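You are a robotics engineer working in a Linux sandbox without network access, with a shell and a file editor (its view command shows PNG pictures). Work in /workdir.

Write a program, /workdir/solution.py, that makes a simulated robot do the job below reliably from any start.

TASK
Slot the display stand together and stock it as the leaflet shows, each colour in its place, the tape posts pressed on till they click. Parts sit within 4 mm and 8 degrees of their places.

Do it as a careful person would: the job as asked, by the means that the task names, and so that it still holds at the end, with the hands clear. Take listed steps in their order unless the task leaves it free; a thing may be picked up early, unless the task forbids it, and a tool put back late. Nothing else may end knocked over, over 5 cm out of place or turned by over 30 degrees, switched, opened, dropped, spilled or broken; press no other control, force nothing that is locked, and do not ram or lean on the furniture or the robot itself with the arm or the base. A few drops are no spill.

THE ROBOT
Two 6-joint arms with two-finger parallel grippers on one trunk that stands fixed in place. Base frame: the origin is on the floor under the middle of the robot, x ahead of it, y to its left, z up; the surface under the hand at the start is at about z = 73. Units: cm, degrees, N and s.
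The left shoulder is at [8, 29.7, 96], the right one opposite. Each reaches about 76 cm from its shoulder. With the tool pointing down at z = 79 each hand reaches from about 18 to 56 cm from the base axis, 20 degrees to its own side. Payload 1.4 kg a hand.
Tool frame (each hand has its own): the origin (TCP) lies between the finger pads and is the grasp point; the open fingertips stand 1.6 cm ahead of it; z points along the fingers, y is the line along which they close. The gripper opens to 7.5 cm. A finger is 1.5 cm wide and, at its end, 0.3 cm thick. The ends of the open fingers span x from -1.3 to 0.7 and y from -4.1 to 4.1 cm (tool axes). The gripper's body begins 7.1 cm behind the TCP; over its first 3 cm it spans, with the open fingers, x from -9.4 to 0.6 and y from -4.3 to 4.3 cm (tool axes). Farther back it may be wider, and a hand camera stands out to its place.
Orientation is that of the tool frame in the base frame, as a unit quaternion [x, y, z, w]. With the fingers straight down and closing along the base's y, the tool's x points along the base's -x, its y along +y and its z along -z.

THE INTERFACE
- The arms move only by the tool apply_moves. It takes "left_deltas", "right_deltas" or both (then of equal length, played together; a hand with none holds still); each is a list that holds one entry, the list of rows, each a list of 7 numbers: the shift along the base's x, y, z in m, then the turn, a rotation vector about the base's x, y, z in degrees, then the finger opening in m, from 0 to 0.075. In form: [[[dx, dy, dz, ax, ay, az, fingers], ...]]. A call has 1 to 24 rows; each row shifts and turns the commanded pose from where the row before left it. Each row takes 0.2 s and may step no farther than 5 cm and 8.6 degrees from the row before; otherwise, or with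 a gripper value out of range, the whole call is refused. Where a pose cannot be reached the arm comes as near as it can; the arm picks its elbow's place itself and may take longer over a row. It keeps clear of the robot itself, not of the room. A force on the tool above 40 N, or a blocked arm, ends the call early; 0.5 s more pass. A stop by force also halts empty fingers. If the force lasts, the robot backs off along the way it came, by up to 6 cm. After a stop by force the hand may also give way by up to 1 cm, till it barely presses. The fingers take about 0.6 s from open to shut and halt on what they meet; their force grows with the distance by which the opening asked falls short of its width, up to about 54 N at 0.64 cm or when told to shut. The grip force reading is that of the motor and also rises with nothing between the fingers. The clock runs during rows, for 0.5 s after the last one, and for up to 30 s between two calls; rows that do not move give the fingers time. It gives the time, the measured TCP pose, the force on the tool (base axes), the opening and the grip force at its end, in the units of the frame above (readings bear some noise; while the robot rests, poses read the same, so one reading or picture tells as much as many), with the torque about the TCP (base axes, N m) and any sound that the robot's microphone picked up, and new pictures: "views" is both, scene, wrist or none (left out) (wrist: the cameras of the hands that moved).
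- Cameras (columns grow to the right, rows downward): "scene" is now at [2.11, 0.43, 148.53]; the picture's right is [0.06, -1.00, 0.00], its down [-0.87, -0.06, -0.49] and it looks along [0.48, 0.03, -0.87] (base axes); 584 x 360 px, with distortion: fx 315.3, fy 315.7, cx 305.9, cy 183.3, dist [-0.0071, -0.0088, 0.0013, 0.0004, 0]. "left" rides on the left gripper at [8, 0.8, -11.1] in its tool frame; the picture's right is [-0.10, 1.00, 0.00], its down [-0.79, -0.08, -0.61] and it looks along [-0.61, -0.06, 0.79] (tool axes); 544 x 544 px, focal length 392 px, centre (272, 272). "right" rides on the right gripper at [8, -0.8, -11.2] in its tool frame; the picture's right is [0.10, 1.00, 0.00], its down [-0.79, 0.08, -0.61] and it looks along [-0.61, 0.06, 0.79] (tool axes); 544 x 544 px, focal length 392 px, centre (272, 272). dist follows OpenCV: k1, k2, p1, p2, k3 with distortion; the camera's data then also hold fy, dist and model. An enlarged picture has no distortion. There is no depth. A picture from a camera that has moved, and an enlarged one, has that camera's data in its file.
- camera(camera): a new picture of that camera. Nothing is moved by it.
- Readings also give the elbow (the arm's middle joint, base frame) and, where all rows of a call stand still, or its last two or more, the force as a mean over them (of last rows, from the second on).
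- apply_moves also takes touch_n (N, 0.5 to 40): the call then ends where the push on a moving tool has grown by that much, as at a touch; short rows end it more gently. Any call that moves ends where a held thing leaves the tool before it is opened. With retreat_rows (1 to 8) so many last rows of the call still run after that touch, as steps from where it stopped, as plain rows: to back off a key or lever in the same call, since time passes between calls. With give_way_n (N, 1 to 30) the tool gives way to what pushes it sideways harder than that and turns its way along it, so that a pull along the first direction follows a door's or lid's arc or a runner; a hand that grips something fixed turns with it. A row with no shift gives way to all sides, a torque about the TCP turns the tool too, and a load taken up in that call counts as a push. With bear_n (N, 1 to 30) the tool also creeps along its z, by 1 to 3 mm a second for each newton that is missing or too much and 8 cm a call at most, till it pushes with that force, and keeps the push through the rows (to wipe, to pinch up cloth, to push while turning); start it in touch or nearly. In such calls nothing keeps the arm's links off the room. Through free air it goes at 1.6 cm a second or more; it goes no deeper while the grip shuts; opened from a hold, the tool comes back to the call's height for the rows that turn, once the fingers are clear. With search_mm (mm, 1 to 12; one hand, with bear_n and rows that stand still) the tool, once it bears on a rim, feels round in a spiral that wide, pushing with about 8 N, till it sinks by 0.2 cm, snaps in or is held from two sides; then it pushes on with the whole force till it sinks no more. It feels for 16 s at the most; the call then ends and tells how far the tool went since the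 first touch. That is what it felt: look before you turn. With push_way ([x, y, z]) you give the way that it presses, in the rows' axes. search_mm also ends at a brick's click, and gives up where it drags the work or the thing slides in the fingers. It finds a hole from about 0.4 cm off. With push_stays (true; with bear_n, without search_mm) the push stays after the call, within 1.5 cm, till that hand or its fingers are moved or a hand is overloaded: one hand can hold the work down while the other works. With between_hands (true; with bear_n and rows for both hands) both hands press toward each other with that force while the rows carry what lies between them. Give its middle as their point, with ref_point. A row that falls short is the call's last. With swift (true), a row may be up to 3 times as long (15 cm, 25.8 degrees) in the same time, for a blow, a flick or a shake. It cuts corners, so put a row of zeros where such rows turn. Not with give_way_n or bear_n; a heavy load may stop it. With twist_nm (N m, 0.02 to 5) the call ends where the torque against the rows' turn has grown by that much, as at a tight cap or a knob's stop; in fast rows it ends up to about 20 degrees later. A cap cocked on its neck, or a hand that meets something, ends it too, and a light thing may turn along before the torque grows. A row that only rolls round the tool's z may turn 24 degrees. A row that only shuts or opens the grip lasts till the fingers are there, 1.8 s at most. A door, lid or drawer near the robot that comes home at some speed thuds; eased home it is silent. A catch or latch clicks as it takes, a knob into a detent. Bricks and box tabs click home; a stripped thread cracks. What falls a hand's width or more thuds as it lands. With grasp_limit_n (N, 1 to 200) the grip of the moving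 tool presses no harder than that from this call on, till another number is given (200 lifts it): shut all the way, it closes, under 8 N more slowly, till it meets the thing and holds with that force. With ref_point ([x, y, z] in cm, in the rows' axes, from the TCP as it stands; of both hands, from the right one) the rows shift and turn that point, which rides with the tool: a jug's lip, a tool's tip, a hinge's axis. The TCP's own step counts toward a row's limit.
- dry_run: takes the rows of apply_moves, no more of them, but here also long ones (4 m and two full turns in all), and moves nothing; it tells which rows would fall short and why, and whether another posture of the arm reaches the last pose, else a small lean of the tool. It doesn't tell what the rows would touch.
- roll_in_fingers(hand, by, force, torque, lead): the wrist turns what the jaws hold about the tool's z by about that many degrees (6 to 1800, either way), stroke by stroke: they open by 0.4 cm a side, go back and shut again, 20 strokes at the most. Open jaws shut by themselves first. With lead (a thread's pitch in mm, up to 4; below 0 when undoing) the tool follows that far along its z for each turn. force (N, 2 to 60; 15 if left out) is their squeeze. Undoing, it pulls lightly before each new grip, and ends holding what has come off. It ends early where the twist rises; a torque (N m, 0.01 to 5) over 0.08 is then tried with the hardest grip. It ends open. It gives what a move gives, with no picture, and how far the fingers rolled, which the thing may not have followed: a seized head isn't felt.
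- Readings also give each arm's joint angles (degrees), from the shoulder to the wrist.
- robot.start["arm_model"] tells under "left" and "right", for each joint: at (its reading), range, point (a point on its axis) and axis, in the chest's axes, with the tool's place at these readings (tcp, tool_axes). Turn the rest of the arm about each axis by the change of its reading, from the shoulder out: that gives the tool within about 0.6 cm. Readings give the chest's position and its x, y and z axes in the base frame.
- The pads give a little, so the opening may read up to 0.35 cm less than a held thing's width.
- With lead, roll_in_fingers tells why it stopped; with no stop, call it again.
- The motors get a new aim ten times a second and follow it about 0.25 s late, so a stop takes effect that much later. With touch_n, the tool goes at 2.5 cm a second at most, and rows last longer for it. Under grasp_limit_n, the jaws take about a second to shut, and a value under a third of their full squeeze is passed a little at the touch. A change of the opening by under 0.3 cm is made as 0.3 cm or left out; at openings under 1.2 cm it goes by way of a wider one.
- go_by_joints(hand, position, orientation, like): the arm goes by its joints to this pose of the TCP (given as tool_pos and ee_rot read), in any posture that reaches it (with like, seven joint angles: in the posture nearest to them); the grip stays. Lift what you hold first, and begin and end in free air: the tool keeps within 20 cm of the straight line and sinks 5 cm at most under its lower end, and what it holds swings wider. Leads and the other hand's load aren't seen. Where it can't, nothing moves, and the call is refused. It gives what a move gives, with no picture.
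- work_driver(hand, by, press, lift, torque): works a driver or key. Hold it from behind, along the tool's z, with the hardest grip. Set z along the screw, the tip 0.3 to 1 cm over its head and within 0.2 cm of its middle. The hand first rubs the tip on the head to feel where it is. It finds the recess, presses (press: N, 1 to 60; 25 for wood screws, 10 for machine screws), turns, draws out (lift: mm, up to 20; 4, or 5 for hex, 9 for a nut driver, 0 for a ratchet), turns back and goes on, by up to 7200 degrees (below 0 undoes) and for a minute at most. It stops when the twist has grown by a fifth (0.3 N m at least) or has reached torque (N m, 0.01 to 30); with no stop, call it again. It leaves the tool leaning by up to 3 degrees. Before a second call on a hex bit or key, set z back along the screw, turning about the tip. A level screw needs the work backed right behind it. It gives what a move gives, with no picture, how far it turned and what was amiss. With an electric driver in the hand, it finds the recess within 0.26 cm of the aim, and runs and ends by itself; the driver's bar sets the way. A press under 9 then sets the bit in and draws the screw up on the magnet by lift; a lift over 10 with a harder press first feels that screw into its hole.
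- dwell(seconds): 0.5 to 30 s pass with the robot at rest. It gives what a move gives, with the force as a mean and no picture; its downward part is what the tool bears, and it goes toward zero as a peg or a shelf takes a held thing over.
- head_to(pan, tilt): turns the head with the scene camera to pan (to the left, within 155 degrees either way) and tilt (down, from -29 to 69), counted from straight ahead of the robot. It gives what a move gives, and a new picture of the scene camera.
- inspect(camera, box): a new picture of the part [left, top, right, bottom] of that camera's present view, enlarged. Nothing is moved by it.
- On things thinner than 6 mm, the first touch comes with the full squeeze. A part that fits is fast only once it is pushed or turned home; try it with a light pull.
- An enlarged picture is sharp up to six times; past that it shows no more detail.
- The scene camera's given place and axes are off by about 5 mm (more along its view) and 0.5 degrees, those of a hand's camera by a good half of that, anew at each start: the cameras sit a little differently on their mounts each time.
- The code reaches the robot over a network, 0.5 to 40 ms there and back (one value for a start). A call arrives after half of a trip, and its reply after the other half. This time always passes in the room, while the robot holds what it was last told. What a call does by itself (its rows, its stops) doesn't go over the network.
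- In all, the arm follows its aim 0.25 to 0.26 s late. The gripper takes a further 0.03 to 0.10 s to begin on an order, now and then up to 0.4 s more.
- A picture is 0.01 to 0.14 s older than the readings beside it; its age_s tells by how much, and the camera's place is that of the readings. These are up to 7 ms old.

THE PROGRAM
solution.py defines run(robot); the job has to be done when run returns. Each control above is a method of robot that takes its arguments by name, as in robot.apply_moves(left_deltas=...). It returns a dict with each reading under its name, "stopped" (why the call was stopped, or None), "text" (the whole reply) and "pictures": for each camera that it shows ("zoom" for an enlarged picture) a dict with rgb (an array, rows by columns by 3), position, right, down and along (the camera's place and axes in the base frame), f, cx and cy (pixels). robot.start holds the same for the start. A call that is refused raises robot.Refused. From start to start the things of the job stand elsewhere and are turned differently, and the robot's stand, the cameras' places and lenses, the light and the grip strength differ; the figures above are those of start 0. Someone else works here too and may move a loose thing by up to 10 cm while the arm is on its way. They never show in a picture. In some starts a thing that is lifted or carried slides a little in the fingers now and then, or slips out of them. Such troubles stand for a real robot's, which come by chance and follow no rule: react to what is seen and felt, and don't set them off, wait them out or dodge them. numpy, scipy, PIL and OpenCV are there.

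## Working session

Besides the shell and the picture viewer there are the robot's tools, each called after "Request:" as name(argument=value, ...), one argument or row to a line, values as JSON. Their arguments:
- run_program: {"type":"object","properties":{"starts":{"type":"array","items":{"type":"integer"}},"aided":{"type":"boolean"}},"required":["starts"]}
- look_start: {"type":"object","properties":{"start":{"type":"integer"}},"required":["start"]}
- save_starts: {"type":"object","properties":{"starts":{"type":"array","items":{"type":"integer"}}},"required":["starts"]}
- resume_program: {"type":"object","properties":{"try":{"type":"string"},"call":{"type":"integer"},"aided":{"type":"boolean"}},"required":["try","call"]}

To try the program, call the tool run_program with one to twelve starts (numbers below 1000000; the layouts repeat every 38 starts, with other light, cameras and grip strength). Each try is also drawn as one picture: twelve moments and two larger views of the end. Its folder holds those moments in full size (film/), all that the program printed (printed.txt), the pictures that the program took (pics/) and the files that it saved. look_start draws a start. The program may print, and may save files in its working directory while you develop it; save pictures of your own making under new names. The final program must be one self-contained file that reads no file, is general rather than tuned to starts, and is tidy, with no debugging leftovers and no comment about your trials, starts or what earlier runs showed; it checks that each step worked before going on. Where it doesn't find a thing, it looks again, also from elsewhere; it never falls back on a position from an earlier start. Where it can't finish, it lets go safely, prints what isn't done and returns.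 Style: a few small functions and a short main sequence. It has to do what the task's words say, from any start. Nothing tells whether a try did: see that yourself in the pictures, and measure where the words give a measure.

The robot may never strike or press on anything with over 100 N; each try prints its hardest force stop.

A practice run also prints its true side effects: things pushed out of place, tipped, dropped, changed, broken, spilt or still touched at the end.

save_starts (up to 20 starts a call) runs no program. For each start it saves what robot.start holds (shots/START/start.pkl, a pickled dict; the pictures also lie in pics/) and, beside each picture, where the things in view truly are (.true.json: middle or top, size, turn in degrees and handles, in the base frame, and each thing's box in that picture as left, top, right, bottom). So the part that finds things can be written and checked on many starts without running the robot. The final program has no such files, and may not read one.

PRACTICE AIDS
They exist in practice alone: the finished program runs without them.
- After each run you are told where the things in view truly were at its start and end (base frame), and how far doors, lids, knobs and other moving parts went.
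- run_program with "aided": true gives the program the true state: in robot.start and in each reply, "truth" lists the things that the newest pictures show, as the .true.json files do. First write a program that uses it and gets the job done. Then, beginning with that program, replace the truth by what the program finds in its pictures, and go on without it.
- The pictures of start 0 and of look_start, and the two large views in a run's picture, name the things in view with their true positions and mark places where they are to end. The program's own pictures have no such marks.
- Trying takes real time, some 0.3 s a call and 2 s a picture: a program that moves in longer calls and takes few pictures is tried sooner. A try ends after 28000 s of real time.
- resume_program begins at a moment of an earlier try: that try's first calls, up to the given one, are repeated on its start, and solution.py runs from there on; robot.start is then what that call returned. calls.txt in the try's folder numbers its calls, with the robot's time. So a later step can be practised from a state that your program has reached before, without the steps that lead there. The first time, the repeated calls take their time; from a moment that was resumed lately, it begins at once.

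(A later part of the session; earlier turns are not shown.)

```bash
cd /workdir; cat src/a_geom.py src/c_fit.py
```

```text
import contextlib
import itertools

import cv2
import numpy as np
from scipy.spatial.transform import Rotation

cv2.setNumThreads(1)
X, Y, Z = np.eye(3)
RNG = np.random.default_rng(0)


# ---------------------------------------------------------------- poses

def rot(axis, degrees):
    return Rotation.from_rotvec(np.asarray(axis, float) * degrees, degrees=True).as_matrix()


def pose(p=(0, 0, 0), R=np.eye(3)):
    T = np.eye(4)
    T[:3, :3], T[:3, 3] = R, p
    return T


def inv(T):
    return pose(-T[:3, :3].T @ T[:3, 3], T[:3, :3].T)


def apply(T, points):
    return np.asarray(points, float) @ T[:3, :3].T + T[:3, 3]


def unit(v):
    return v / np.maximum(np.linalg.norm(v, axis=-1, keepdims=True), 1e-9)


def shifted(T, shift):
    return pose(T[:3, 3] + shift, T[:3, :3])


def twist(step, pivot):
    """The motion that shifts pivot by step[:3] (cm) and turns about it by step[3:] (degrees)."""
    R = rot(step[3:], 1)
    return pose(pivot + step[:3] - R @ pivot, R)


def gap(A, B):
    """Shift and turn, in base axes, that lead from pose A to pose B."""
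    return np.r_[B[:3, 3] - A[:3, 3], Rotation.from_matrix(B[:3, :3] @ A[:3, :3].T).as_rotvec(degrees=True)]


def yaw_of(T):
    return np.degrees(np.arctan2(T[1, 0], T[0, 0]))


def level_pose(T, z):
    return pose([*T[:2, 3], z], rot(Z, yaw_of(T)))


def tilt_of(T):
    return np.degrees(np.arccos(np.clip(T[2, 2], -1, 1)))


def wrap(angle, period=360):
    return (angle + period / 2) % period - period / 2
# ---------------------------------------------------------------- shapes and their edges

class Shape:
    """Points along a part's edges, with the two faces that meet there, and the solids that fill it."""

    def __init__(self, colour, spacing):
        self.tint, self.colour, self.spacing = colour, unit(np.array(colour, float)), spacing
        self.rows, self.boxes, self.rounds = np.zeros((0, 4, 3)), [], []

    def edge(self, a, b, face1, face2):
        length = np.linalg.norm(b - a)
        count = max(1, round(length / self.spacing * (1.5 if length < 4 else 1)))
        for share in (np.arange(count) + 0.5) / count:
            self.rows = np.r_[self.rows, [[a + share * (b - a), unit(b - a), face1, face2]]]

    def rim(self, corners, face, hole=False):
        """The border of a flat face, or of a hole in it; the corners run anticlockwise about face."""
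        corners = np.array(corners, float)
        for a, b in zip(corners, np.roll(corners, -1, 0)):
            self.edge(a, b, face, unit(np.cross(b - a, face)) * (-1 if hole else 1))

    def plate(self, corners, across):
        """A flat outline, anticlockwise about across, drawn out by that vector."""
        corners, face = np.array(corners, float), unit(across)
        self.rim(corners + across, face)
        self.rim(corners[::-1], -face)
        for a, b, c in zip(np.roll(corners, 1, 0), corners, np.roll(corners, -1, 0)):
            if np.cross(b - a, c - b) @ face > 0.7 * np.linalg.norm(b - a) * np.linalg.norm(c - b):
                self.edge(b, b + across, unit(np.cross(b - a, face)), unit(np.cross(c - b, face)))

    def block(self, half_x, half_y, low, high):
        self.plate(square(0, 0, half_x, half_y, low), Z * (high - low))
        self.boxes.append([(-half_x, -half_y, low), (half_x, half_y, high)])

    def lathe(self, x, profile):
        """A turned form round an upright axis; the profile's (radius, z) run with the solid on their left."""
        profile = np.array(profile, float)
        faces = unit(np.diff(profile, axis=0)[:, ::-1] * [1, -1])
        for (radius, z), face1, face2 in zip(profile[1:], faces, faces[1:]):
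            for angle in np.linspace(0, 360, max(12, round(11 * radius / self.spacing)), endpoint=False):
                plane = np.array([rot(Z, angle) @ X, Z])
                row = [x * X + (radius, z) @ plane, np.cross(Z, plane[0]), face1 @ plane, face2 @ plane]
                self.rows = np.r_[self.rows, [row]]
        self.rounds += [(x, 0, a[0], a[1], b[1]) for a, b in zip(profile, profile[1:]) if a[0] == b[0] and a[1] < b[1]]

    def seen_from(self, eye):
        """Edge points turned to the eye: place, direction, the way into the part, and whether both sides show it."""
        point, along, face1, face2 = self.rows.transpose(1, 0, 2)
        ray = unit(eye - point)
        shows1, shows2 = (face1 * ray).sum(1), (face2 * ray).sum(1)
        rows = np.c_[point, along, np.where((shows1 > shows2)[:, None], -face2, -face1),
                     np.minimum(shows1, shows2) > 0, face1 + face2][np.maximum(shows1, shows2) > 0.06]
        for x, y, radius, low, high in self.rounds:
            to = eye[:2] - [x, y]
            spread = np.degrees(np.arccos(min(1, radius / np.linalg.norm(to))))
            for out in (rot(Z, s * spread) @ unit(np.r_[to, 0]) for s in (-1, 1)):
                for z in np.linspace(low + 0.15, high - 0.15, round(2 * (high - low) / self.spacing) + 1):
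                    rows = np.r_[rows, [np.r_[[x, y, z] + radius * out, Z, -out, 0, out]]]
        return rows

    def hides(self, eye, points):
        ray, hidden = points - eye, np.zeros(len(points), bool)
        ray = np.where(abs(ray) < 1e-9, 1e-9, ray)
        for low, high in self.boxes:
            a, b = (low - eye) / ray, (high - eye) / ray
            hidden |= np.minimum(a, b).max(1).clip(0) < np.maximum(a, b).min(1).clip(max=1)
        for x, y, radius, low, high in self.rounds:
            off, flat = eye[:2] - [x, y], (ray[:, :2] ** 2).sum(1)
            mid = -(ray[:, :2] @ off) / flat
            half = np.sqrt(np.maximum(mid ** 2 - (off @ off - radius ** 2) / flat, 0))
            a, b = (low - eye[2]) / ray[:, 2], (high - eye[2]) / ray[:, 2]
            hidden |= np.maximum(mid - half, np.minimum(a, b)).clip(0) < np.minimum(mid + half, np.maximum(a, b)).clip(max=1)
        return hidden


def square(x, y, half_x, half_y, z):
    return [(x - half_x, y - half_y, z), (x + half_x, y - half_y, z), (x + half_x, y + half_y, z), (x - half_x, y + half_y, z)]


# ---------------------------------------------------------------- pictures and fitting

class View:
    """A picture with its camera: T holds the camera's right, down and along axes and its place."""

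    def __init__(self, picture, gain=1.0):
        self.f, self.centre = picture["f"], np.array([picture["cx"], picture["cy"]]) - 0.5
        self.rgb = (picture["rgb"] * gain).astype(np.float32)
        if "dist" in picture:
            lens = np.array([[self.f, 0, self.centre[0]], [0, picture["fy"], self.centre[1]], [0, 0, 1]])
            plain = np.array([[self.f, 0, self.centre[0]], [0, self.f, self.centre[1]], [0, 0, 1]])
            self.rgb = cv2.undistort(self.rgb, lens, picture["dist"], None, plain)
        axes = np.array([picture[k] for k in ("right", "down", "along")]).T
        self.T = pose(picture["position"], Rotation.from_matrix(axes).as_matrix())
        self.smooth = cv2.GaussianBlur(self.rgb, (0, 0), 0.8)
        self.free = np.zeros(self.rgb.shape[:2], np.uint8)
        self.free[3:-3, 3:-3] = 1

    def pixels(self, points):
        local = apply(inv(self.T), points)
        return self.centre + self.f * local[..., :2] / np.maximum(local[..., 2:], 0.5)

    def on_level(self, pixel, z):
        """The point at height z that shows at this pixel."""
        ray = self.T[:3, :3] @ np.r_[(np.asarray(pixel) - self.centre) / self.f, 1]
        return self.T[:3, 3] + ray * (z - self.T[2, 3]) / ray[2]

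    def sample(self, image, pixels):
        pixels = pixels.astype(np.float32)
        return cv2.remap(image, pixels[..., 0], pixels[..., 1], cv2.INTER_LINEAR)

    def cover(self, points, margin):
        """Leave out the part of the picture that a convex solid with these corners hides."""
        hull = cv2.convexHull(self.pixels(points).clip(-4000, 4000).astype(np.int32))
        cv2.fillConvexPoly(self.free, hull, 0)
        cv2.polylines(self.free, [hull], True, 0, 2 * margin)


def visible_edges(view, bodies, others):
    """The bodies' edge points that should show in the view, in base axes, with their colours and bodies' numbers."""
    eye, found = view.T[:3, 3], []
    for number, (shape, T) in enumerate(bodies):
        rows = shape.seen_from(apply(inv(T), eye))
        R = T[:3, :3].T
        found.append(np.c_[apply(T, rows[:, :3]), rows[:, 3:6] @ R, rows[:, 6:9] @ R, rows[:, 9],
                           rows[:, 10:] @ R, np.tile([*shape.colour, number], (len(rows), 1))])
    rows = np.concatenate(found)
    rows = rows[apply(inv(view.T), rows[:, :3])[:, 2] > 3]
    if len(rows):
        rows = rows[view.sample(view.free, view.pixels(rows[None, :, :3]))[0] > 0]
    for shape, T in list(bodies) + list(others):
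        rows = rows[~shape.hides(apply(inv(T), eye), apply(inv(T), rows[:, :3] + 0.06 * rows[:, 10:13]))]
    return rows


def edge_normals(view, rows):
    """Each edge point's pixel, the ways along and across the edge, and the pixels across for a cm along each axis."""
    point = rows[:, :3]
    at = view.pixels(point)
    along = unit(view.pixels(point + 0.01 * rows[:, 3:6]) - at)
    across = along[:, ::-1] * [1, -1]
    across *= np.where(((view.pixels(point + 0.01 * rows[:, 6:9]) - at) * across).sum(1) < 0, -1, 1)[:, None]
    push = np.stack([((view.pixels(point + 0.01 * axis) - at) * across).sum(1) * 100 for axis in (X, Y, Z)], 1)
    return at, along, across, push


def edge_search(view, rows, reach):
    """Looks across each expected edge. Gives, for each pixel of the way, the worth and the offset of an edge there."""
    at, along, across, _ = edge_normals(view, rows)
    steps = np.arange(-reach - 3, reach + 4)
    line = at[:, None] + steps[:, None] * across[:, None]
    left, mid, right = (view.sample(view.smooth, line + s * along[:, None]) for s in (-1.5, 0, 1.5))
    colour = (left + mid + right) / 3
    change = np.linalg.norm(colour[:, 2:] - colour[:, :-2], axis=2)
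    before, peak, after = change[:, 1:-3], change[:, 2:-2], change[:, 3:-1]
    askew = np.linalg.norm(left - right, axis=2)[:, 3:-3] / 1.5
    contrast = peak / (np.linalg.norm(colour[:, 3:-3], axis=2) + 40)
    worth = ((peak > before) & (peak >= after)) * contrast ** 2 / (contrast ** 2 + 0.05 ** 2)
    worth *= np.exp(-(askew / (0.55 * peak + 1e-6)) ** 2) * (peak > 4)
    alike = np.exp(-(1 - (unit(colour) * rows[:, None, 13:16]).sum(2)) / 0.018)
    worth *= 0.2 + 0.8 * alike[:, 6:] * np.where(rows[:, 9:10] > 0, np.sqrt(alike[:, :-6]), 1)
    worth *= view.sample(view.free, line[:, 3:-3])
    offset = steps[3:-3] + 0.5 * (before - after) / np.minimum(before - 2 * peak + after, -1e-6)
    return worth.astype(np.float32), np.where(worth > 0, offset, 0).astype(np.float32)


def settle(slope, worth, offset, guesses, widths, start):
    """Draws each guess to the edges near it, with a narrowing window. Gives guesses, scores and information."""
    reach, index = worth.shape[1] // 2, np.arange(len(slope))
    share = min(1, 12 * max(slope.shape[1], 5) / len(slope))
    for width in widths:
        kernel = np.exp(-0.5 * (np.arange(-int(3 * width), int(3 * width) + 1) / width) ** 2)[None].astype(np.float32)
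        mass, moment = (cv2.filter2D(a, -1, kernel, borderType=cv2.BORDER_CONSTANT) for a in (worth, worth * offset))
        for _ in range(3):
            column = np.rint(guesses @ slope.T + reach).astype(int).clip(0, 2 * reach)
            near = mass[index, column].clip(0)
            weight = near / (near + 0.3) * share / (0.4 * width) ** 2
            facts = (weight[:, None] * slope.T) @ slope + np.eye(slope.shape[1])
            pull = (weight * moment[index, column] / (near + 1e-6)) @ slope - start
            guesses = np.linalg.solve(facts, pull[..., None])[..., 0]
    return guesses, near.clip(max=1).sum(1) * share - 0.35 * ((guesses + start) ** 2).sum(1), facts


def best_guess(slope, worth, offset, start):
    """Tries many poses within the doubt and keeps the one that meets the most edges."""
    reach = worth.shape[1] // 2
    width = max(2.0, reach / 12)
    spread = cv2.GaussianBlur(worth, (6 * int(width) + 1, 1), width).clip(max=0.4 / width)
    guesses = RNG.normal(size=(2500, slope.shape[1])) * RNG.uniform(0.3, 1.4, (2500, 1)) - start
    some = RNG.permutation(len(slope))[:300]
    column = np.rint(guesses @ slope[some].T + reach).astype(int).clip(0, 2 * reach)
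    guesses = np.r_[guesses[np.argsort(-spread[some, column].sum(1))[:50]], [0 * start]]
    guesses, scores, _ = settle(slope, worth, offset, guesses, np.geomspace(1.3 * width, 1.3, 4), start)
    return guesses[scores.argmax()]


class Play:
    """A way in which things may lie otherwise than thought: doubt holds a twist about pivot for each sigma."""

    def __init__(self, pivot, doubt, motion=np.eye(4)):
        self.pivot, self.doubt, self.spread = pivot, doubt, doubt @ doubt.T
        self.state = np.linalg.lstsq(doubt, gap(pose(pivot), motion @ pose(pivot)), rcond=None)[0]

    def motion(self):
        return twist(self.doubt @ self.state, self.pivot)

    def slope(self, points, push):
        return np.c_[push, np.radians(np.cross(points - self.pivot, push))] @ self.doubt


def moved(T, plays):
    for play in plays:
        T = play.motion() @ T
    return T


class Fit:
    """Sets the plays so that the bodies, as (shape, pose, plays), lie on the views, as (view, pose, plays)."""

    def __init__(self, views, bodies, plays, others=()):
        self.views, self.bodies, self.plays, self.others = views, bodies, plays, others
        self.hits, self.owners = np.zeros(0, bool), np.zeros(0, int)
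        for first in (True, False):
            for play in plays:
                self.search(play, first)
        for reach, widths in ((10, (2.0, 1.2)), (6, (1.0,)), (6, (1.0,))):
            self.refine(reach, widths)

    def expected(self):
        """For each view, the edges that should show in it, and the pixels by which each play moves them."""
        bodies = [(shape, moved(T, plays)) for shape, T, plays in self.bodies]
        for view, T, camera in self.views:
            view.T = moved(T, camera)
            rows = visible_edges(view, bodies, self.others)
            if len(rows) > 3:
                push, owner = edge_normals(view, rows)[3], rows[:, -1].astype(int)
                signs = [np.array([(play in plays) - (play in camera) for _, _, plays in self.bodies]) for play in self.plays]
                yield view, rows, [play.slope(rows[:, :3], push) * sign[owner, None] for play, sign in zip(self.plays, signs)]

    def search(self, play, first):
        """Searches one play widely; the first time by those edges only that the later plays move less."""
        number, seen = self.plays.index(play), []
        for view, rows, slopes in self.expected():
            sizes = [np.linalg.norm(slope, axis=1) for slope in slopes[number:None if first else number + 1]]
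            use = sizes[0] > 0.8 * np.max(sizes, 0)
            if use.any():
                seen.append((view, rows[use], slopes[number][use]))
        if sum(len(rows) for _, rows, _ in seen) >= 12:
            slope = np.concatenate([slope for _, _, slope in seen])
            reach = int(np.clip(np.percentile(np.linalg.norm(slope, axis=1), 85) * (3 if first else 1.5), 10, 110))
            worth, offset = map(np.concatenate, zip(*(edge_search(view, rows, reach) for view, rows, _ in seen)))
            play.state = play.state + best_guess(slope, worth, offset, play.state)

    def refine(self, reach, widths):
        found = [(np.hstack(slopes), *edge_search(view, rows, reach), rows[:, -1],
                  view.f / np.linalg.norm(rows[:, :3] - view.T[:3, 3], axis=1)) for view, rows, slopes in self.expected()]
        if found:
            slope, worth, offset, self.owners, scale = map(np.concatenate, zip(*found))
            state = np.concatenate([play.state for play in self.plays])
            step, _, facts = settle(slope, worth, offset, 0 * state[None], widths, state)
            near = abs(offset - (slope @ step[0])[:, None]) < (0.06 * scale).clip(1.3)[:, None]
            self.hits = (worth * near).max(1) > 0.25
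            ends, spread = np.cumsum([len(play.state) for play in self.plays]), np.linalg.inv(facts[0])
            for play, end in zip(self.plays, ends):
                own = slice(end - len(play.state), end)
                play.state, play.spread = play.state + step[0, own], play.doubt @ spread[own, own] @ play.doubt.T

    def match(self, *numbers):
        """The share of the expected edges that were found, of these bodies or of all."""
        hits = self.hits[np.isin(self.owners, numbers)] if numbers else self.hits
        return hits.sum() / max(len(hits), 20)


def locate(views, bodies, pivot, doubt, others=()):
    """Lays bodies that move as one on the views. Gives their play and how well they match."""
    play = Play(pivot, doubt)
    fit = Fit([(view, view.T, []) for view in views], [(shape, T, [play]) for shape, T in bodies], [play], others)
    return play, fit.match()


def doubt(shift, turn):
    """Independent doubts about a pose: cm along and degrees about the base axes."""
    sigma = np.r_[np.ones(3) * shift, np.ones(3) * turn]
    return np.diag(sigma)[:, sigma > 0]
```

```bash
cd /workdir; cat src/d_kin.py src/d_parts.py src/e_survey.py
```

```text
# ---------------------------------------------------------------- the arm's kinematics

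LOWEST = np.array([-146, -86, 4, -86.5, 4, -116.5])
HIGHEST = np.array([171, 116, 156, 86.5, 176, 116.5])
STIFFNESS = np.array([80, 80, 80, 10, 10, 10.0])  # N m per radian
WRIST_TO_TCP = np.array([4.4, 0, 16.63])


def turn(index, degrees):
    """The rotation about base axis number index."""
    c, s, R = np.cos(np.radians(degrees)), np.sin(np.radians(degrees)), np.eye(3)
    a, b = (index + 1) % 3, (index + 2) % 3
    R[a, a], R[a, b], R[b, a], R[b, b] = c, -s, s, c
    return R


def chain(side, q):
    """Tool pose, and a point on and the axis of each joint. side is 1 for the left arm, -1 for the right."""
    p, R, points, axes = np.array([6, 30.0 * side, 96]), np.eye(3), [], []
    links = ((2, 0, 0), (0, 0, 26.4), (-6, 0, 24.5), (0, 0, 7.4), (0, 0, 0), (0, 0, 0))
    for angle, index, sign, link in zip(q, (2, 1, 1, 1, 0, 1), (-side, 1, 1, 1, -side, 1), links):
        points.append(p)
        axes.append(sign * R[:, index])
        R = R @ turn(index, sign * angle)
        p = p + R @ link
    R = R @ turn(0, 90 * side)
    return pose(p + R @ WRIST_TO_TCP, R), np.array(points), np.array(axes)


def jacobian(side, q):
    """Shift (cm) and turn (degrees) of the tool for a degree of each joint."""
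    T, points, axes = chain(side, q)
    return np.c_[np.radians(np.cross(axes, T[:3, 3] - points)), axes].T


def joints_for(side, T):
    """Joint angles for a tool pose, and the degrees to spare to the nearest limit (below 0: out of reach)."""
    wrist = apply(T, -WRIST_TO_TCP) - [6, 30 * side, 96]
    yaw = np.degrees(np.arctan2(wrist[1], wrist[0]))
    M = turn(2, -yaw) @ T[:3, :3] @ turn(0, -90 * side)
    pitch = np.arctan2(-side * M[0, 1], -side * M[2, 1]) % (2 * np.pi)
    out, up = np.hypot(*wrist[:2]) - 2 - 7.4 * np.sin(pitch), wrist[2] - 7.4 * np.cos(pitch)
    upper, fore = 26.4, np.hypot(6, 24.5)
    stretch = (out ** 2 + up ** 2 - upper ** 2 - fore ** 2) / (2 * upper * fore)
    bend = np.arccos(np.clip(stretch, -1, 1))
    shoulder = np.arctan2(out, up) - np.arctan2(fore * np.sin(bend), upper + fore * np.cos(bend))
    elbow = bend + np.arctan2(6, 24.5)
    q = np.r_[-side * yaw, np.degrees([shoulder, elbow, pitch - shoulder - elbow, np.arccos(np.clip(M[1, 1], -1, 1)),
                                       np.arctan2(-side * M[1, 0], side * M[1, 2])])]
    return q, min((q - LOWEST).min(), (HIGHEST - q).min(), np.degrees(bend) - 22 - 100 * max(0, stretch - 1))


def pointing(azimuth, lean):
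    """Fingers down, then leant outward by lean toward azimuth; they close along a level line."""
    return turn(2, azimuth) @ turn(1, -lean) @ np.diag([-1.0, 1, -1])
# ---------------------------------------------------------------- the kit (cm; each part's origin is the middle of its underside)

TABLE = 73.0
MAT = np.array([90, 120, 95.0])  # all colours are given for a light in which the table's mat shows like this
WOOD = (188, 152, 92)
TABS, STEPS = (-5.97, -0.67, 4.63), (3.91, 7.41, 10.91)


def base_shape():
    shape = Shape(WOOD, 0.7)
    shape.block(10, 12, 0, 1.8)
    for y in (-9.5, 9.5):
        shape.rim(square(0, y, 7.04, 0.34, 1.8), Z, hole=True)
    return shape


def side_shape():
    shape = Shape(WOOD, 0.6)
    outline = [(-8.5, 1.26), (-6.95, 1.26), (-6.95, 0.15), (-6.8, 0), (6.8, 0), (6.95, 0.15), (6.95, 1.26), (9.62, 1.26),
               (9.62, 19.9), (8.84, 19.9), (8.84, 17.9), (8.16, 17.9), (8.16, 19.9), (7.37, 19.9), (7.37, STEPS[2])]
    shape.boxes = [[(-6.95, -0.3, 0), (6.95, 0.3, 1.3)], [(7.37, -0.3, 1.3), (9.62, 0.3, 19.9)]]
    for x, z, front, below in zip(TABS[::-1], STEPS[::-1], (2.05, -3.25, -8.5), STEPS[1::-1] + (None,)):
        outline += [(x + 1, z), (x + 1, z + 0.85), (x + 0.85, z + 1), (x - 0.85, z + 1), (x - 1, z + 0.85), (x - 1, z),
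                    (front, z)] + [(front, below)] * bool(below)
        shape.boxes += [[(front, -0.3, 1.3), (7.37, 0.3, z)], [(x - 0.9, -0.3, z), (x + 0.9, 0.3, z + 1)]]
    shape.plate([(x, 0.3, z) for x, z in outline], -0.6 * Y)
    return shape


def header_shape(colour):
    shape = Shape(colour, 0.6)
    half = [(9.15, 0), (9.15, 1.8), (9.85, 1.8), (9.85, 0), (11.5, 0), (11.5, 4.8), (11.27, 5.37), (10.7, 5.6)]
    shape.plate([(x, 0.3, z) for x, z in half + [(-x, z) for x, z in half[::-1]]], -0.6 * Y)
    shape.boxes = [[(-11.5, -0.3, 1.8), (11.5, 0.3, 5.6)], [(-9.15, -0.3, 0), (9.15, 0.3, 1.8)],
                   [(9.85, -0.3, 0), (11.5, 0.3, 1.8)], [(-11.5, -0.3, 0), (-9.85, 0.3, 1.8)]]
    return shape


def shelf_shape(colour, squares=(), pockets=(), pegs=()):
    shape = Shape(colour, 0.5)
    shape.block(11.5, 2.5, 0, 1)
    for x in (-9.5, 9.5):
        shape.rim(square(x, 0, 0.34, 1.05, 1), Z, hole=True)
    for x in squares:
        shape.rim(square(x, 0, 1.56, 1.56, 1), Z, hole=True)
    for x in pockets:
        shape.lathe(x, [(2, 1), (1.46, 1), (1.46, 0.4)])
    for x in pegs:
        shape.lathe(x, [(0, 1), (0.3, 1), (0.3, 1.93), (0, 1.93)])
    return shape


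def round_shape(colour, *profiles):
    shape = Shape(colour, 0.35)
    for profile in profiles:
        shape.lathe(0, profile)
    return shape


def block_shape(colour, half_x, half_y, low, high):
    shape = Shape(colour, 0.35 if half_x < 2 else 1.0)
    shape.block(half_x, half_y, low, high)
    return shape


POST = [[(0, 0), (1.38, 0), (1.38, 2.6), (1.18, 2.8), (0, 2.8)]]
ROLL = [[(1.55, 0), (2.1, 0), (2.1, 1.5), (1.55, 1.5), (1.55, 0)]]
JAR = [[(0, 0.03), (1.385, 0.03), (1.385, 2.8)], [(0, 2.8), (1.36, 2.8), (1.36, 3.73), (0, 3.73)]]


class Part:
    """A piece of the kit: T is where it is, seat where it belongs on the base, period the turn that leaves it alike."""

    def __init__(self, name, shape, period, seat=(0, 0, 0), seat_yaw=0):
        self.name, self.kind, self.shape, self.period = name, name.split()[-1], shape, period
        self.seat, self.T, self.seated, self.cleared = pose(seat, rot(Z, seat_yaw)), None, False, False
        self.weight = {"side": 0.9, "shelf": 0.6, "header": 0.45}.get(self.kind, 0.1)
        self.low, self.high = shape.rows[:, 0].min(0), shape.rows[:, 0].max(0)
        self.width = 2.16 if name == "base" else 2 * self.high[1]  # between the fingers; the base is taken beside a slot

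    def body(self):
        return self.shape, self.T

    def middle(self):
        return apply(self.T, (self.low + self.high) / 2)


def make_kit():
    """The parts in the order of the leaflet's steps."""
    thirds, quarters = (5.6, 0, -5.6), (6.6, 2.2, -2.2, -6.6)
    kit = [Part("base", base_shape(), 180)]
    kit += [Part(name + " side", side_shape(), 360, (0, y, 0.54)) for name, y in (("right", -9.5), ("left", 9.5))]
    kit += [Part("white shelf", shelf_shape((218, 226, 198), squares=thirds), 180, (TABS[0], 0, 4.45), 90),
            Part("pink shelf", shelf_shape((212, 131, 144), pockets=quarters), 180, (TABS[1], 0, 7.95), 90),
            Part("yellow shelf", shelf_shape((212, 187, 48), pegs=thirds), 180, (TABS[2], 0, 11.45), 90)]
    for name, y in zip(("left", "middle", "right"), thirds):
        kit.append(Part(name + " post", round_shape(WOOD, *POST), 0, (TABS[2], y, 12.45)))
    for (name, colour), y in zip({"teal": (58, 143, 126), "pink": (200, 128, 138), "purple": (108, 78, 140)}.items(), thirds):
        kit.append(Part(name + " roll", round_shape(colour, *ROLL), 0, (TABS[2], y, 12.45)))
    for (name, colour), y in zip({"red": (194, 72, 60), "gold": (208, 181, 74), "green": (82, 153, 78),
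                                  "blue": (62, 108, 165)}.items(), quarters):
        kit.append(Part(name + " jar", round_shape(colour, *JAR), 0, (TABS[1], y, 8.35)))
    for (name, colour), y in zip({"orange": (195, 125, 42), "black": (44, 48, 43), "teal": (52, 138, 120)}.items(), thirds):
        kit.append(Part(name + " stamp", block_shape(colour, 1.46, 1.46, 0.38, 2.33), 90, (TABS[0], y, 4.85)))
    return kit + [Part("header", header_shape((108, 70, 138)), 360, (8.5, 0, 16.64), -90)]
# ---------------------------------------------------------------- finding things on the table

CELL = 0.25
GRID = np.stack(np.meshgrid(np.arange(12, 90, CELL), np.arange(-64, 54, CELL), indexing="ij"), -1)


def likeness(rgb, colour, light=0.5):
    off = np.log(rgb.clip(0) + 12) - np.log(np.array(colour) + 12.0)
    mean = off.mean(-1, keepdims=True)
    return np.exp(-((off - mean) ** 2).sum(-1) / 0.04 - (mean[..., 0] / light) ** 2)


def from_above(views, z):
    """The views laid out on the level z as a map over GRID; black where nothing shows."""
    points = np.dstack([GRID, np.full(GRID.shape[:2], z)])
    total, weight = 0, 1e-6
    for view in views:
        pixels = view.pixels(points)
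        shows = view.sample(view.free, pixels)[..., None].astype(np.float32)
        total, weight = total + shows * view.sample(view.smooth, pixels), weight + shows
    return total / weight


def mat_gain(rgb):
    """What brings a picture that shows the mat to the usual light."""
    red, green, blue = rgb.reshape(-1, 3).T + 1.0
    mat = (green > 1.06 * red) & (green > 1.04 * blue) & (green < 1.7 * red) & (green > 35)
    return MAT / np.median(rgb.reshape(-1, 3)[mat], 0) if mat.mean() > 0.01 else np.ones(3)


def footprint(part, yaw, margin):
    reach = int((np.hypot(*part.high[:2]) + 1.5) / CELL)
    offsets = np.stack(np.meshgrid(*[np.arange(-reach, reach + 1) * CELL] * 2, indexing="ij"), -1) @ rot(Z, yaw)[:2, :2]
    if part.period == 0:
        radius = np.linalg.norm(offsets, axis=2)
        return ((radius < part.high[0] + margin) & (radius >= (part.kind == "roll") * (1.6 - margin))).astype(np.float32)
    return (abs(offsets) < part.high[:2] + margin).all(2).astype(np.float32)


def likely_poses(views, part, level, allowed, count):
    """Places where a patch of the part's colour and size stands out."""
    alike = likeness(from_above(views, level + part.high[2] * (1 if part.kind != "header" else 0.8)), part.shape.tint)
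    yaws = {0: [0], 90: [0, 22, 45, 67]}.get(part.period, np.arange(-40, 41, 4))
    scores = []
    for yaw in yaws:
        inside = footprint(part, yaw, 0)
        around = footprint(part, yaw, 1.4) - footprint(part, yaw, 0.5)
        scores.append(cv2.filter2D(alike.astype(np.float32), -1, inside / inside.sum() - 0.8 * around / around.sum()))
    best, found = np.max(scores, 0) * allowed, []
    while len(found) < count and best.max() > 0.06:
        cell = np.unravel_index(best.argmax(), best.shape)
        found.append((best[cell], pose(np.r_[GRID[cell], level], rot(Z, yaws[np.argmax([s[cell] for s in scores])]))))
        best[np.linalg.norm(GRID - GRID[cell], axis=2) < 2.5] = 0
    return found


def resting_doubt(part, shift, turn):
    return doubt([shift, shift, 0], [0, 0, turn if part.period else 0])


def find(views, part, others, mat):
    """The part's pose on the mat or in the rack, or None."""
    level, free, results = TABLE + 0.6 * (part.kind == "header"), mat.astype(float), []
    for other in others:
        local = apply(inv(other.T), np.dstack([GRID, np.full(GRID.shape[:2], other.T[2, 3])]))
        free[(abs(local[..., :2]) < other.high[:2] + 0.3).all(2)] = 0
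    for score, T in likely_poses(views, part, level, free, 4):
        for turned in (T @ pose(R=rot(Z, yaw)) for yaw in ((0, 15, 30, 45, 60, 75) if part.period == 90 else (0,))):
            if not results or score > 0.4 * results[0][0]:
                play, match = locate(views, [(part.shape, turned)], T[:3, 3],
                                     resting_doubt(part, 0.5, 6 if part.period == 90 else 2), [other.body() for other in others])
                results.append((score, match, play.motion() @ turned))
    score, match, T = max(results, key=lambda r: r[0] + 1.5 * r[1], default=(0, 0, None))
    return T if match > 0.5 else None


def bare_mat(views):
    """Maps over GRID of where the bare mat shows, and of the whole mat."""
    bare = (likeness(from_above(views, TABLE), MAT, light=1.2) > 0.5).astype(np.uint8)
    labels, sizes = cv2.connectedComponentsWithStats(cv2.morphologyEx(bare, cv2.MORPH_OPEN, np.ones((5, 5))))[1:3]
    cells = np.argwhere(np.isin(labels, 1 + np.nonzero(sizes[1:, -1] > 40 / CELL ** 2)[0]))
    return bare, cv2.fillConvexPoly(0 * bare, cv2.convexHull(cells[:, ::-1].astype(np.int32)), 1)
```

```bash
cd /workdir; cat src/f_arm.py src/g_room.py
```

```text
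# ---------------------------------------------------------------- one arm, its hand and its camera

FINGER_END = np.array([-0.2, 0, 1.6])
RUN_UP = np.array([0.3, 0, -0.8, 0, 0, 0])  # the best way to come to rest: from above and from the front
PLAY = np.diag([0.13, 0.13, 0.13, 0.3, 0.3, 0.3]) ** 2  # what the learnt offsets leave unexplained


class Trouble(Exception):
    """A step went otherwise than planned and has to be begun again."""


def corners(low, high):
    return np.array([(x, y, z) for x in (low[0], high[0]) for y in (low[1], high[1]) for z in (low[2], high[2])], float)


def hand_hulls(width):
    """Convex pieces of the gripper, in tool axes."""
    cuts = [corners((back, 0, z), (0.6, thick, z)) for back, thick, z in
            ((-0.95, 0.33, 1.62), (-3.3, 0.8, -1.2), (-6.3, 2.7, -4.4), (-9.4, 2.7, -7))]
    fingers = [(np.r_[a, b] + Y * width / 2) * [1, s, 1] for a, b in zip(cuts, cuts[1:]) for s in (-1, 1)]
    return fingers + [corners((-9.4, -6, -9), (0.7, 6, -6.6))]


class Arm:
    """Steers by joint angles, since friction and give act joint by joint, and learns how far the readings are off."""

    def __init__(self, robot, side):
        self.robot, self.side, self.name = robot, side, "left" if side > 0 else "right"
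        self.lag = np.array([[-0.45, -1.7, -0.8, -0.7, -0.8, -0.6], [0.4, 1.6, 0.5, 0.7, 0.8, 0.6]])
        self.offsets, self.local = np.zeros(15), np.eye(4)
        self.unsure = np.diag([0.7, 0.7, 0.7, 1.2, 1.2, 1.2, 0.2, 0.2, 0.2, 0.5, 0.5, 0.5, 0.6, 0.6, 0.3]) ** 2
        self.opening, self.gain, self.wrench, self.held, self.hold = 7.5, 1.0, np.zeros(6), None, None
        self.clicked = False
        self.read(robot.start)
        self.aim, self.synced = self.q, False
        self.mount = inv(chain(side, self.q)[0]) @ View(robot.start["pictures"][self.name]).T

    def read(self, reply):
        """Joins the joint readings with the finer reading of the tool's pose."""
        q = np.delete(reply[self.name + "_joint angles"], 2)
        T = pose(reply[self.name + "_tool_pos"], Rotation.from_quat(reply[self.name + "_ee_rot"]).as_matrix())
        weight = np.array([60, 60, 60, 14, 14, 14.0])
        J = jacobian(self.side, q) * weight[:, None]
        self.q = q + np.linalg.solve(J.T @ J + 200 * np.eye(6), J.T @ (gap(chain(self.side, q)[0], T) * weight))
        self.width = reply[self.name + "_grip_width"]
        self.clicked |= any(line.startswith("heard") and ("snap" in line or "click" in line) for line in reply["text"].split("\n"))

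    def effect(self, q):
        """How the offsets (of the joints, the tool and the shoulder) move the tool."""
        return np.c_[jacobian(self.side, q), np.kron(np.eye(2), chain(self.side, q)[0][:3, :3]), np.eye(6)[:, :3]]

    def hand(self, q=None):
        """Where the tool truly is, as far as is known."""
        q = self.q if q is None else q
        T = chain(self.side, q)[0]
        return twist(self.effect(q) @ self.offsets, T[:3, 3]) @ T @ self.local

    def load(self):
        """What the hand holds, as a list of bodies."""
        return [(self.held.shape, self.hand() @ self.hold)] if self.held else []

    def joints(self, T):
        q, spare = joints_for(self.side, T)
        for _ in range(2):
            q, spare = joints_for(self.side, T @ inv(self.hand(q)) @ chain(self.side, q)[0])
        if spare < -12:
            raise Trouble("out of reach")
        return q.clip(LOWEST, HIGHEST)

    def bend(self, q, wrench=np.zeros(6)):
        """How far the command must lead the joints to carry the load and to bring this force (N) and torque (N cm) to bear."""
        load = np.r_[0, 0, self.held.weight if self.held else 0, 0, 0, 0]
        return np.degrees(jacobian(self.side, q).T @ ((wrench + load) * np.repeat([np.degrees(1), 1], 3)) / 100 / STIFFNESS)

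    def aims(self, path, bends):
        """Commands that lead along a path of joint angles, ahead of it by the joints' friction."""
        path = np.r_[[self.q], path]
        ways = np.r_[path[1:2] - path[:1], np.diff(path, axis=0)] * (len(path) - 1)
        lags = np.where(ways > 0.1, self.lag[1], np.where(ways < -0.1, self.lag[0], self.lag.mean(0)))
        aims = (path + lags + bends).clip(LOWEST, HIGHEST)
        return np.r_[aims, aims[-1:]]

    def rows(self, aims):
        poses = [chain(self.side, q)[0] for q in np.r_[[self.aim], aims]]
        self.aim = aims[-1]
        return [[*(gap(A, B) * [0.01, 0.01, 0.01, 1, 1, 1]), self.opening / 100] for A, B in zip(poses, poses[1:])]

    def play(self, aims, **options):
        """Sends joint commands, with as many rows between them as the limits of a row ask for."""
        dense = []
        for a, b in zip(np.r_[[self.aim], aims], aims):
            step = gap(chain(self.side, a)[0], chain(self.side, b)[0])
            count = int(max(np.linalg.norm(step[:3]) / 4, np.linalg.norm(step[3:]) / 7.5)) + 1
            dense += list(np.linspace(a, b, count + 1)[1:])
        for first in range(0, len(dense), 24):
            reply = self.robot.apply_moves(**{self.name + "_deltas": [self.rows(dense[first:first + 24])]}, **options)
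            self.after(reply)
        return reply

    def after(self, reply):
        self.read(reply)
        if reply["stopped"] or self.name + " hand out of reach" in reply["text"]:
            self.aim, self.synced = self.q, False
            raise Trouble(reply["stopped"] or "out of reach")

    def follow(self, path, learn=True):
        """Goes along a path through free air, and learns the friction from where it ends."""
        start, self.wrench = self.q, np.zeros(6)
        way = path[-1] - (path[-2] if len(path) > 1 else start)
        self.play(self.aims(path, [self.bend(q) for q in np.r_[[start], path]]))
        for j in np.nonzero(learn & (abs(way) * len(path) > 0.1))[0]:
            ahead = self.aim[j] - self.q[j] - self.bend(self.q)[j] - self.lag[int(way[j] > 0), j]
            moved = (self.q[j] - start[j]) * np.sign(way[j]) > 0.25
            self.lag[int(way[j] > 0), j] += np.clip(0.6 * ahead, -0.7, 0.7) if moved else 0.1 * np.sign(way[j])

    def push(self, T, forces=(), rows=4, sway=()):
        """Works in touch: goes toward T, ever ready to sink, and brings forces to bear, each given with its point.

        Then come the further forces of sway, a list for each row.
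        """
        down = np.linalg.solve(jacobian(self.side, self.q), np.r_[-Z, 0, 0, 0])
        lag = self.lag.mean(0) + np.ptp(self.lag, axis=0) / 2 * (down / 0.3).clip(-1, 1)
        goal, wrench = self.joints(T), self.wrench_of(forces)
        steps = list(zip(np.linspace(self.q, goal, rows + 1), np.linspace(self.wrench, wrench, rows + 1)))[1:]
        steps += [(goal, wrench + self.wrench_of(more)) for more in list(sway) + [()]]
        self.wrench = wrench
        return self.play(np.clip([q + lag + self.bend(q, load) for q, load in steps], LOWEST, HIGHEST))

    def wrench_of(self, forces):
        return sum((np.r_[force, np.cross(point - self.hand()[:3, 3], force)] for point, force in forces), np.zeros(6))

    def poise(self, T, point, scale, tries=16):
        """Comes to rest just over T, where a dip leads point (tool axes) to its place; scale weighs the miss.

        Each try is a run-up with all joints, so that friction is alike each time.
        """
        target, self.wrench = apply(T, point), np.zeros(6)
        way = self.dip_line(target)[0]
        goal = self.joints(shifted(T, -0.45 * way))
        J, joints = jacobian(self.side, goal), np.arange(6)
        ahead = min(itertools.product((0, 1), (1,), *[(0, 1)] * 4),
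                    key=lambda ways: np.linalg.norm((J @ (2 * np.array(ways) - 1) - RUN_UP) * [1, 1, 0.5, 0.1, 0.1, 0.1]))
        back = goal - (2 * np.array(ahead) - 1)
        for count in range(tries):
            aims = [back + self.lag[1 - np.array(ahead), joints]] * 2 + list(np.linspace(back, goal, 5) + self.lag[ahead, joints])
            self.play(np.clip(aims + aims[-1:] + self.bend(goal), LOWEST, HIGHEST))
            self.lag[ahead, joints] += (goal - self.q).clip(-0.8, 0.8) / min(count + 1.2, 3)
            miss = apply(self.hand(), point) - target
            if np.linalg.norm((miss + miss[2] * way) @ scale) < 1 + count / 8:
                break

    def dip_line(self, place):
        """How a place on the hand moves, and how far the shoulder turns, for each cm that the shoulder alone lowers it."""
        _, joints, axes = chain(self.side, self.q)
        way = np.cross(axes[1], place - joints[1])
        return way / -way[2], np.degrees(1 / -way[2])

    def dip(self, T, point, depth):
        """Lowers point (tool axes) to depth under its place at T, with the shoulder alone, which keeps it on a known line."""
        aims = np.tile((self.aim + self.q + self.lag.mean(0) + self.bend(self.q)) / 2, (5, 1))
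        for count in range(3):
            place = apply(self.hand(), point)
            height = place[2] - apply(T, point)[2]
            if height > 0.08 or not count:
                aims[:, 1] = self.aim[1] + np.array([0, 1, 2, 3, 3]) / 3 * (height + depth) * self.dip_line(place)[1]
                self.play(aims.clip(LOWEST, HIGHEST))

    def line(self, T, step):
        start = self.hand()
        way = gap(start, T)
        count = int(max(np.linalg.norm(way[:3]) / step, np.linalg.norm(way[3:]) / (3 * step))) + 1
        return np.array([self.joints(twist(way * (k + 1) / count, start[:3, 3]) @ start) for k in range(count)])

    def go(self, T, step=0.8, learn=True):
        """Moves the tool straight to T, by step (cm) in each row."""
        self.follow(self.line(T, step), learn)

    def reach(self, T, within=0.1):
        """Goes to T and makes up for what friction has left of the way."""
        for _ in range(4):
            self.go(T)
            if np.linalg.norm(gap(self.hand(), T) * [1, 1, 1, 0.1, 0.1, 0.1]) < within:
                break

    def jump(self, T):
        self.read(self.robot.go_by_joints(hand=self.name, position=T[:3, 3],
                                          orientation=Rotation.from_matrix(T[:3, :3]).as_quat()))
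        self.aim, self.synced = joints_for(self.side, T)[0], True

    def grip(self, opening, **options):
        self.opening = opening
        self.play(np.array([self.aim] * 3), **options)

    def home(self):
        return pose([15, 54 * self.side, 98], pointing(70 * self.side, 10))

    def view(self, focus=None):
        """A picture of the hand camera with the gripper masked; enlarged round the points of focus."""
        T = self.hand()
        if focus is None:
            view = View(self.robot.camera(camera=self.name)["pictures"][self.name], self.gain)
        else:
            view = View(self.robot.inspect(camera=self.name, box=self.box_round(focus))["pictures"]["zoom"], self.gain)
        view.T = T @ self.mount
        self.mask(view)
        return view

    def mask(self, view):
        for hull in hand_hulls(self.width + 0.15 * bool(self.held)):
            view.cover(apply(self.hand(), hull), int(view.f / 130))

    def box_round(self, points):
        local = apply(inv(self.hand() @ self.mount), points)
        pixels = (272 + 392 * local[:, :2] / local[:, 2:].clip(2)).clip(0, 544)
        half = np.clip(np.ptp(pixels, axis=0).max() / 2 + 32, 60, 272)
        middle = ((pixels.min(0) + pixels.max(0)) / 2).clip(half, 544 - half)
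        return [int(v) for v in (*(middle - half), *(middle + half))]

    def doubt(self, slack=0.0):
        """How far the hand may be from where the readings put it, against things known to within slack (cm)."""
        A = self.effect(self.q)
        return 1.3 * np.linalg.cholesky(A @ self.unsure @ A.T + PLAY + np.diag(slack * np.repeat([1, 2], 3)) ** 2)

    def sight(self, views, bodies):
        """Tells from things whose places are known where the hand truly is, and learns the offsets from it."""
        T, A = self.hand(), self.effect(self.q)
        play, match = locate(views, bodies, T[:3, 3], self.doubt())
        if match < 0.7:
            play, match = max((play, match), locate(views, bodies, T[:3, 3], self.doubt(0.6)), key=lambda found: found[1])
        if match < 0.45:
            return False
        true, self.local = inv(play.motion()) @ T, np.eye(4)
        gain = self.unsure @ A.T @ np.linalg.inv(A @ self.unsure @ A.T + PLAY + play.spread)
        self.offsets = self.offsets + gain @ gap(self.hand(), true)
        self.unsure = self.unsure - gain @ A @ self.unsure + 0.02 ** 2 * np.eye(15)
        self.local = inv(self.hand()) @ true
        for view in views:
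            view.T = true @ self.mount
        return True

    def find_fingertips(self):
        """Sets the camera's place on the hand right by the open fingertips. Needs a plain background."""
        tips = np.array([(0.5, s * (self.width / 2 + 0.2), 1.55) for s in (-1, 1)])
        view, rays = self.view(apply(self.hand(), tips)), []
        view.T = self.mount
        for tip in tips:
            pixels = view.pixels(tip) + np.dstack(np.meshgrid(*[np.arange(-25, 25, 0.25) * view.f / 392] * 2))
            light = view.sample(view.rgb.max(2), pixels)
            dark = np.percentile(light[-40:], 8)
            finger = (light < dark + 0.4 * (np.median(light[:40]) - dark)).astype(np.uint8)
            labels = cv2.connectedComponents(cv2.morphologyEx(finger, cv2.MORPH_OPEN, np.ones((5, 5))))[1]
            row, column = np.nonzero(labels == np.bincount(labels[-1], labels[-1] > 0).argmax())
            end = pixels[row, column][row <= row.min() + 8].mean(0)
            rays.append(self.mount[:3, :3] @ unit(np.r_[(end - view.centre) / view.f, 1]))
        reach, miss = np.linalg.lstsq(np.c_[-rays[0], rays[1]], tips[1] - tips[0], rcond=None)[:2]
        place = tips.mean(0) - (reach[:, None] * rays).mean(0)
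        if miss[0] > 0.12 ** 2 or np.linalg.norm(place - self.mount[:3, 3]) > 1.1:
            return False
        self.mount = pose(place, self.mount[:3, :3])
        return True
# ---------------------------------------------------------------- keeping clear

FINGER_BALLS = np.array([(0.4, 1.45, 0.15), (-0.8, 1.45, 0.15), (0.3, 0.1, 0.26), (-0.8, 0.1, 0.26), (-1.9, 0.1, 0.26),
                         (0.15, -1.3, 0.4), (-1.4, -1.3, 0.4), (-2.9, -1.3, 0.4), (-0.3, -2.8, 0.8), (-2, -2.8, 0.8),
                         (-3.8, -2.8, 0.8), (-0.8, -4.8, 1.3), (-3, -4.8, 1.3), (-5.4, -5, 1.3), (-8, -6.2, 1.3)])
BODY_BALLS = np.array([(x, y, -8.3, 2.0) for x in (-1.4, -4.4, -7.4) for y in (-2.6, 0, 2.6)]
                      + [(-4.4, 0, -12, 3.5), (-4.4, 0, -16.6, 3.8), (1.5, 0, -12.3, 1.5), (4.5, 0, -12.3, 1.3),
                         (8.3, 0, -12.2, 2.2)])


def arm_balls(side, q, width):
    """Balls (x, y, z, radius) that fill the forearm and the hand."""
    T, joints, _ = chain(side, q)
    x, z, radius = FINGER_BALLS.T
    hand = np.concatenate([np.c_[x, s * (width / 2 + radius), z, radius] for s in (-1, 1)] + [BODY_BALLS])
    links = np.r_[np.linspace(joints[2], joints[3], 5), joints[4:5]]
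    return np.r_[np.c_[apply(T, hand[:, :3]), hand[:, 3]], np.c_[links, np.full(len(links), 4.5)]]


def off_robot(balls):
    """The least gap between these balls and the robot's deck and shoulder columns."""
    x, y, z = balls[:, 0], abs(balls[:, 1]), balls[:, 2]
    gaps = [np.linalg.norm(out.clip(0), axis=1) + out.max(1).clip(max=0) - balls[:, 3]
            for out in (np.c_[x - 17, y - 44, z - 85.7], np.c_[np.hypot(x - 6, y - 30) - 6.5, z - 112])]
    return np.min(gaps)


class Room:
    """Distances to bodies, to balls and to the clutter, a list of (map of distances over GRID, height)."""

    def __init__(self, bodies, clutter, balls=()):
        solids = [(inv(T), np.array(box[0]), np.array(box[1]), False) for shape, T in bodies for box in shape.boxes]
        solids += [(inv(T), np.array([x - r, y - r, low]), np.array([x + r, y + r, high]), True)
                   for shape, T in bodies for x, y, r, low, high in shape.rounds]
        into, low, high, self.round = map(np.array, zip(*solids))
        self.turn, self.shift, self.half = into[:, :3, :3], into[:, :3, 3] - (low + high) / 2, (high - low) / 2
        self.clutter, self.balls = clutter, balls

    def distances(self, points):
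        local = points @ self.turn.transpose(0, 2, 1) + self.shift[:, None]
        out = abs(local) - self.half[:, None]
        out[self.round, :, :2] = 0.707 * (np.linalg.norm(local[self.round, :, :2], axis=2) - self.half[self.round, :1])[..., None]
        nearest = (np.linalg.norm(out.clip(0), axis=2) + out.max(2).clip(max=0)).min(0)
        cell = tuple(np.rint((points[:, :2] - GRID[0, 0]) / CELL).astype(int).clip(0, np.array(GRID.shape[:2]) - 1).T)
        for distance, top in self.clutter:
            nearest = np.minimum(nearest, np.hypot(distance[cell], (points[:, 2] - top).clip(0)))
        if len(self.balls):
            nearest = np.minimum(nearest, (np.linalg.norm(points[:, None] - self.balls[:, :3], axis=2) - self.balls[:, 3]).min(1))
        return nearest

    def clearance(self, side, q, width, carried=None):
        """The least gap between the room and the arm with the points (tool axes) that it carries."""
        balls = arm_balls(side, q, width)
        free = min((balls[:, 2] - balls[:, 3])[balls[:, 3] > 0.5].min() - TABLE, off_robot(balls[:-6]))
        if carried is not None:
            balls = np.r_[balls, np.c_[apply(chain(side, q)[0], carried), np.zeros(len(carried))]]
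        return min(free, (self.distances(balls[:, :3]) - balls[:, 3]).min())


def leg(side, a, b, step):
    """Joint angles on the way from a to b, about step (cm) apart."""
    count = int(max(np.linalg.norm(jacobian(side, (a + b) / 2)[:3] @ (b - a)), 0.4 * abs(b - a).max()) / step) + 1
    return np.linspace(a, b, count + 1)[1:]


def ways_out(side, q):
    """The posture itself, and postures above it and drawn back toward the shoulder."""
    T = chain(side, q)[0]
    back = unit(np.r_[[6, 30 * side] - T[:2, 3], 0])
    found = [joints_for(side, shifted(T, up * Z + pull * back)) for up, pull in
             ((4, 0), (8, 0), (13, 0), (3, 7), (8, 7), (14, 7), (3, 15), (9, 15), (15, 15))]
    return [q] + [q for q, spare in found if spare > 3]


def route(arm, goal, room):
    """The corners of a short way, in joint angles, that keeps clear of the room."""
    carried = apply(arm.hold, arm.held.shape.rows[::3, 0]) if arm.held else None
    ends = [(chain(arm.side, q)[0][:3, 3], room.clearance(arm.side, q, arm.width, carried)) for q in (arm.q, goal)]
    known = {}

    def shortfall(a, b):
        if (key := (*a, *b)) not in known:
            known[key] = 0.0
            for q in leg(arm.side, a, b, 2.0):
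                T = chain(arm.side, q)[0]
                wanted = min(3.0, *(free + 0.25 * np.linalg.norm(T[:3, 3] - p) for p, free in ends))
                low = 0 if carried is None else TABLE + 1 - apply(T, carried)[:, 2].min()
                known[key] = max(known[key], low, wanted - room.clearance(arm.side, q, arm.width, carried))
        return known[key]

    def length(way):
        return sum(len(leg(arm.side, a, b, 1.0)) + 3 for a, b in zip(way, way[1:]) if a is not b)

    best, least = None, np.inf
    goals = ways_out(arm.side, goal)
    for way in sorted(([arm.q, a, b, goal] for a in ways_out(arm.side, arm.q) for b in goals), key=length):
        short = max(shortfall(way[0], way[1]), shortfall(way[3], way[2]))
        short = max(short, shortfall(way[1], way[2])) if short < least else short
        if short < least:
            best, least = way, short - 0.1
        if least < 0.1:
            break
    return [b for a, b in zip(best, best[1:]) if a is not b], least
```

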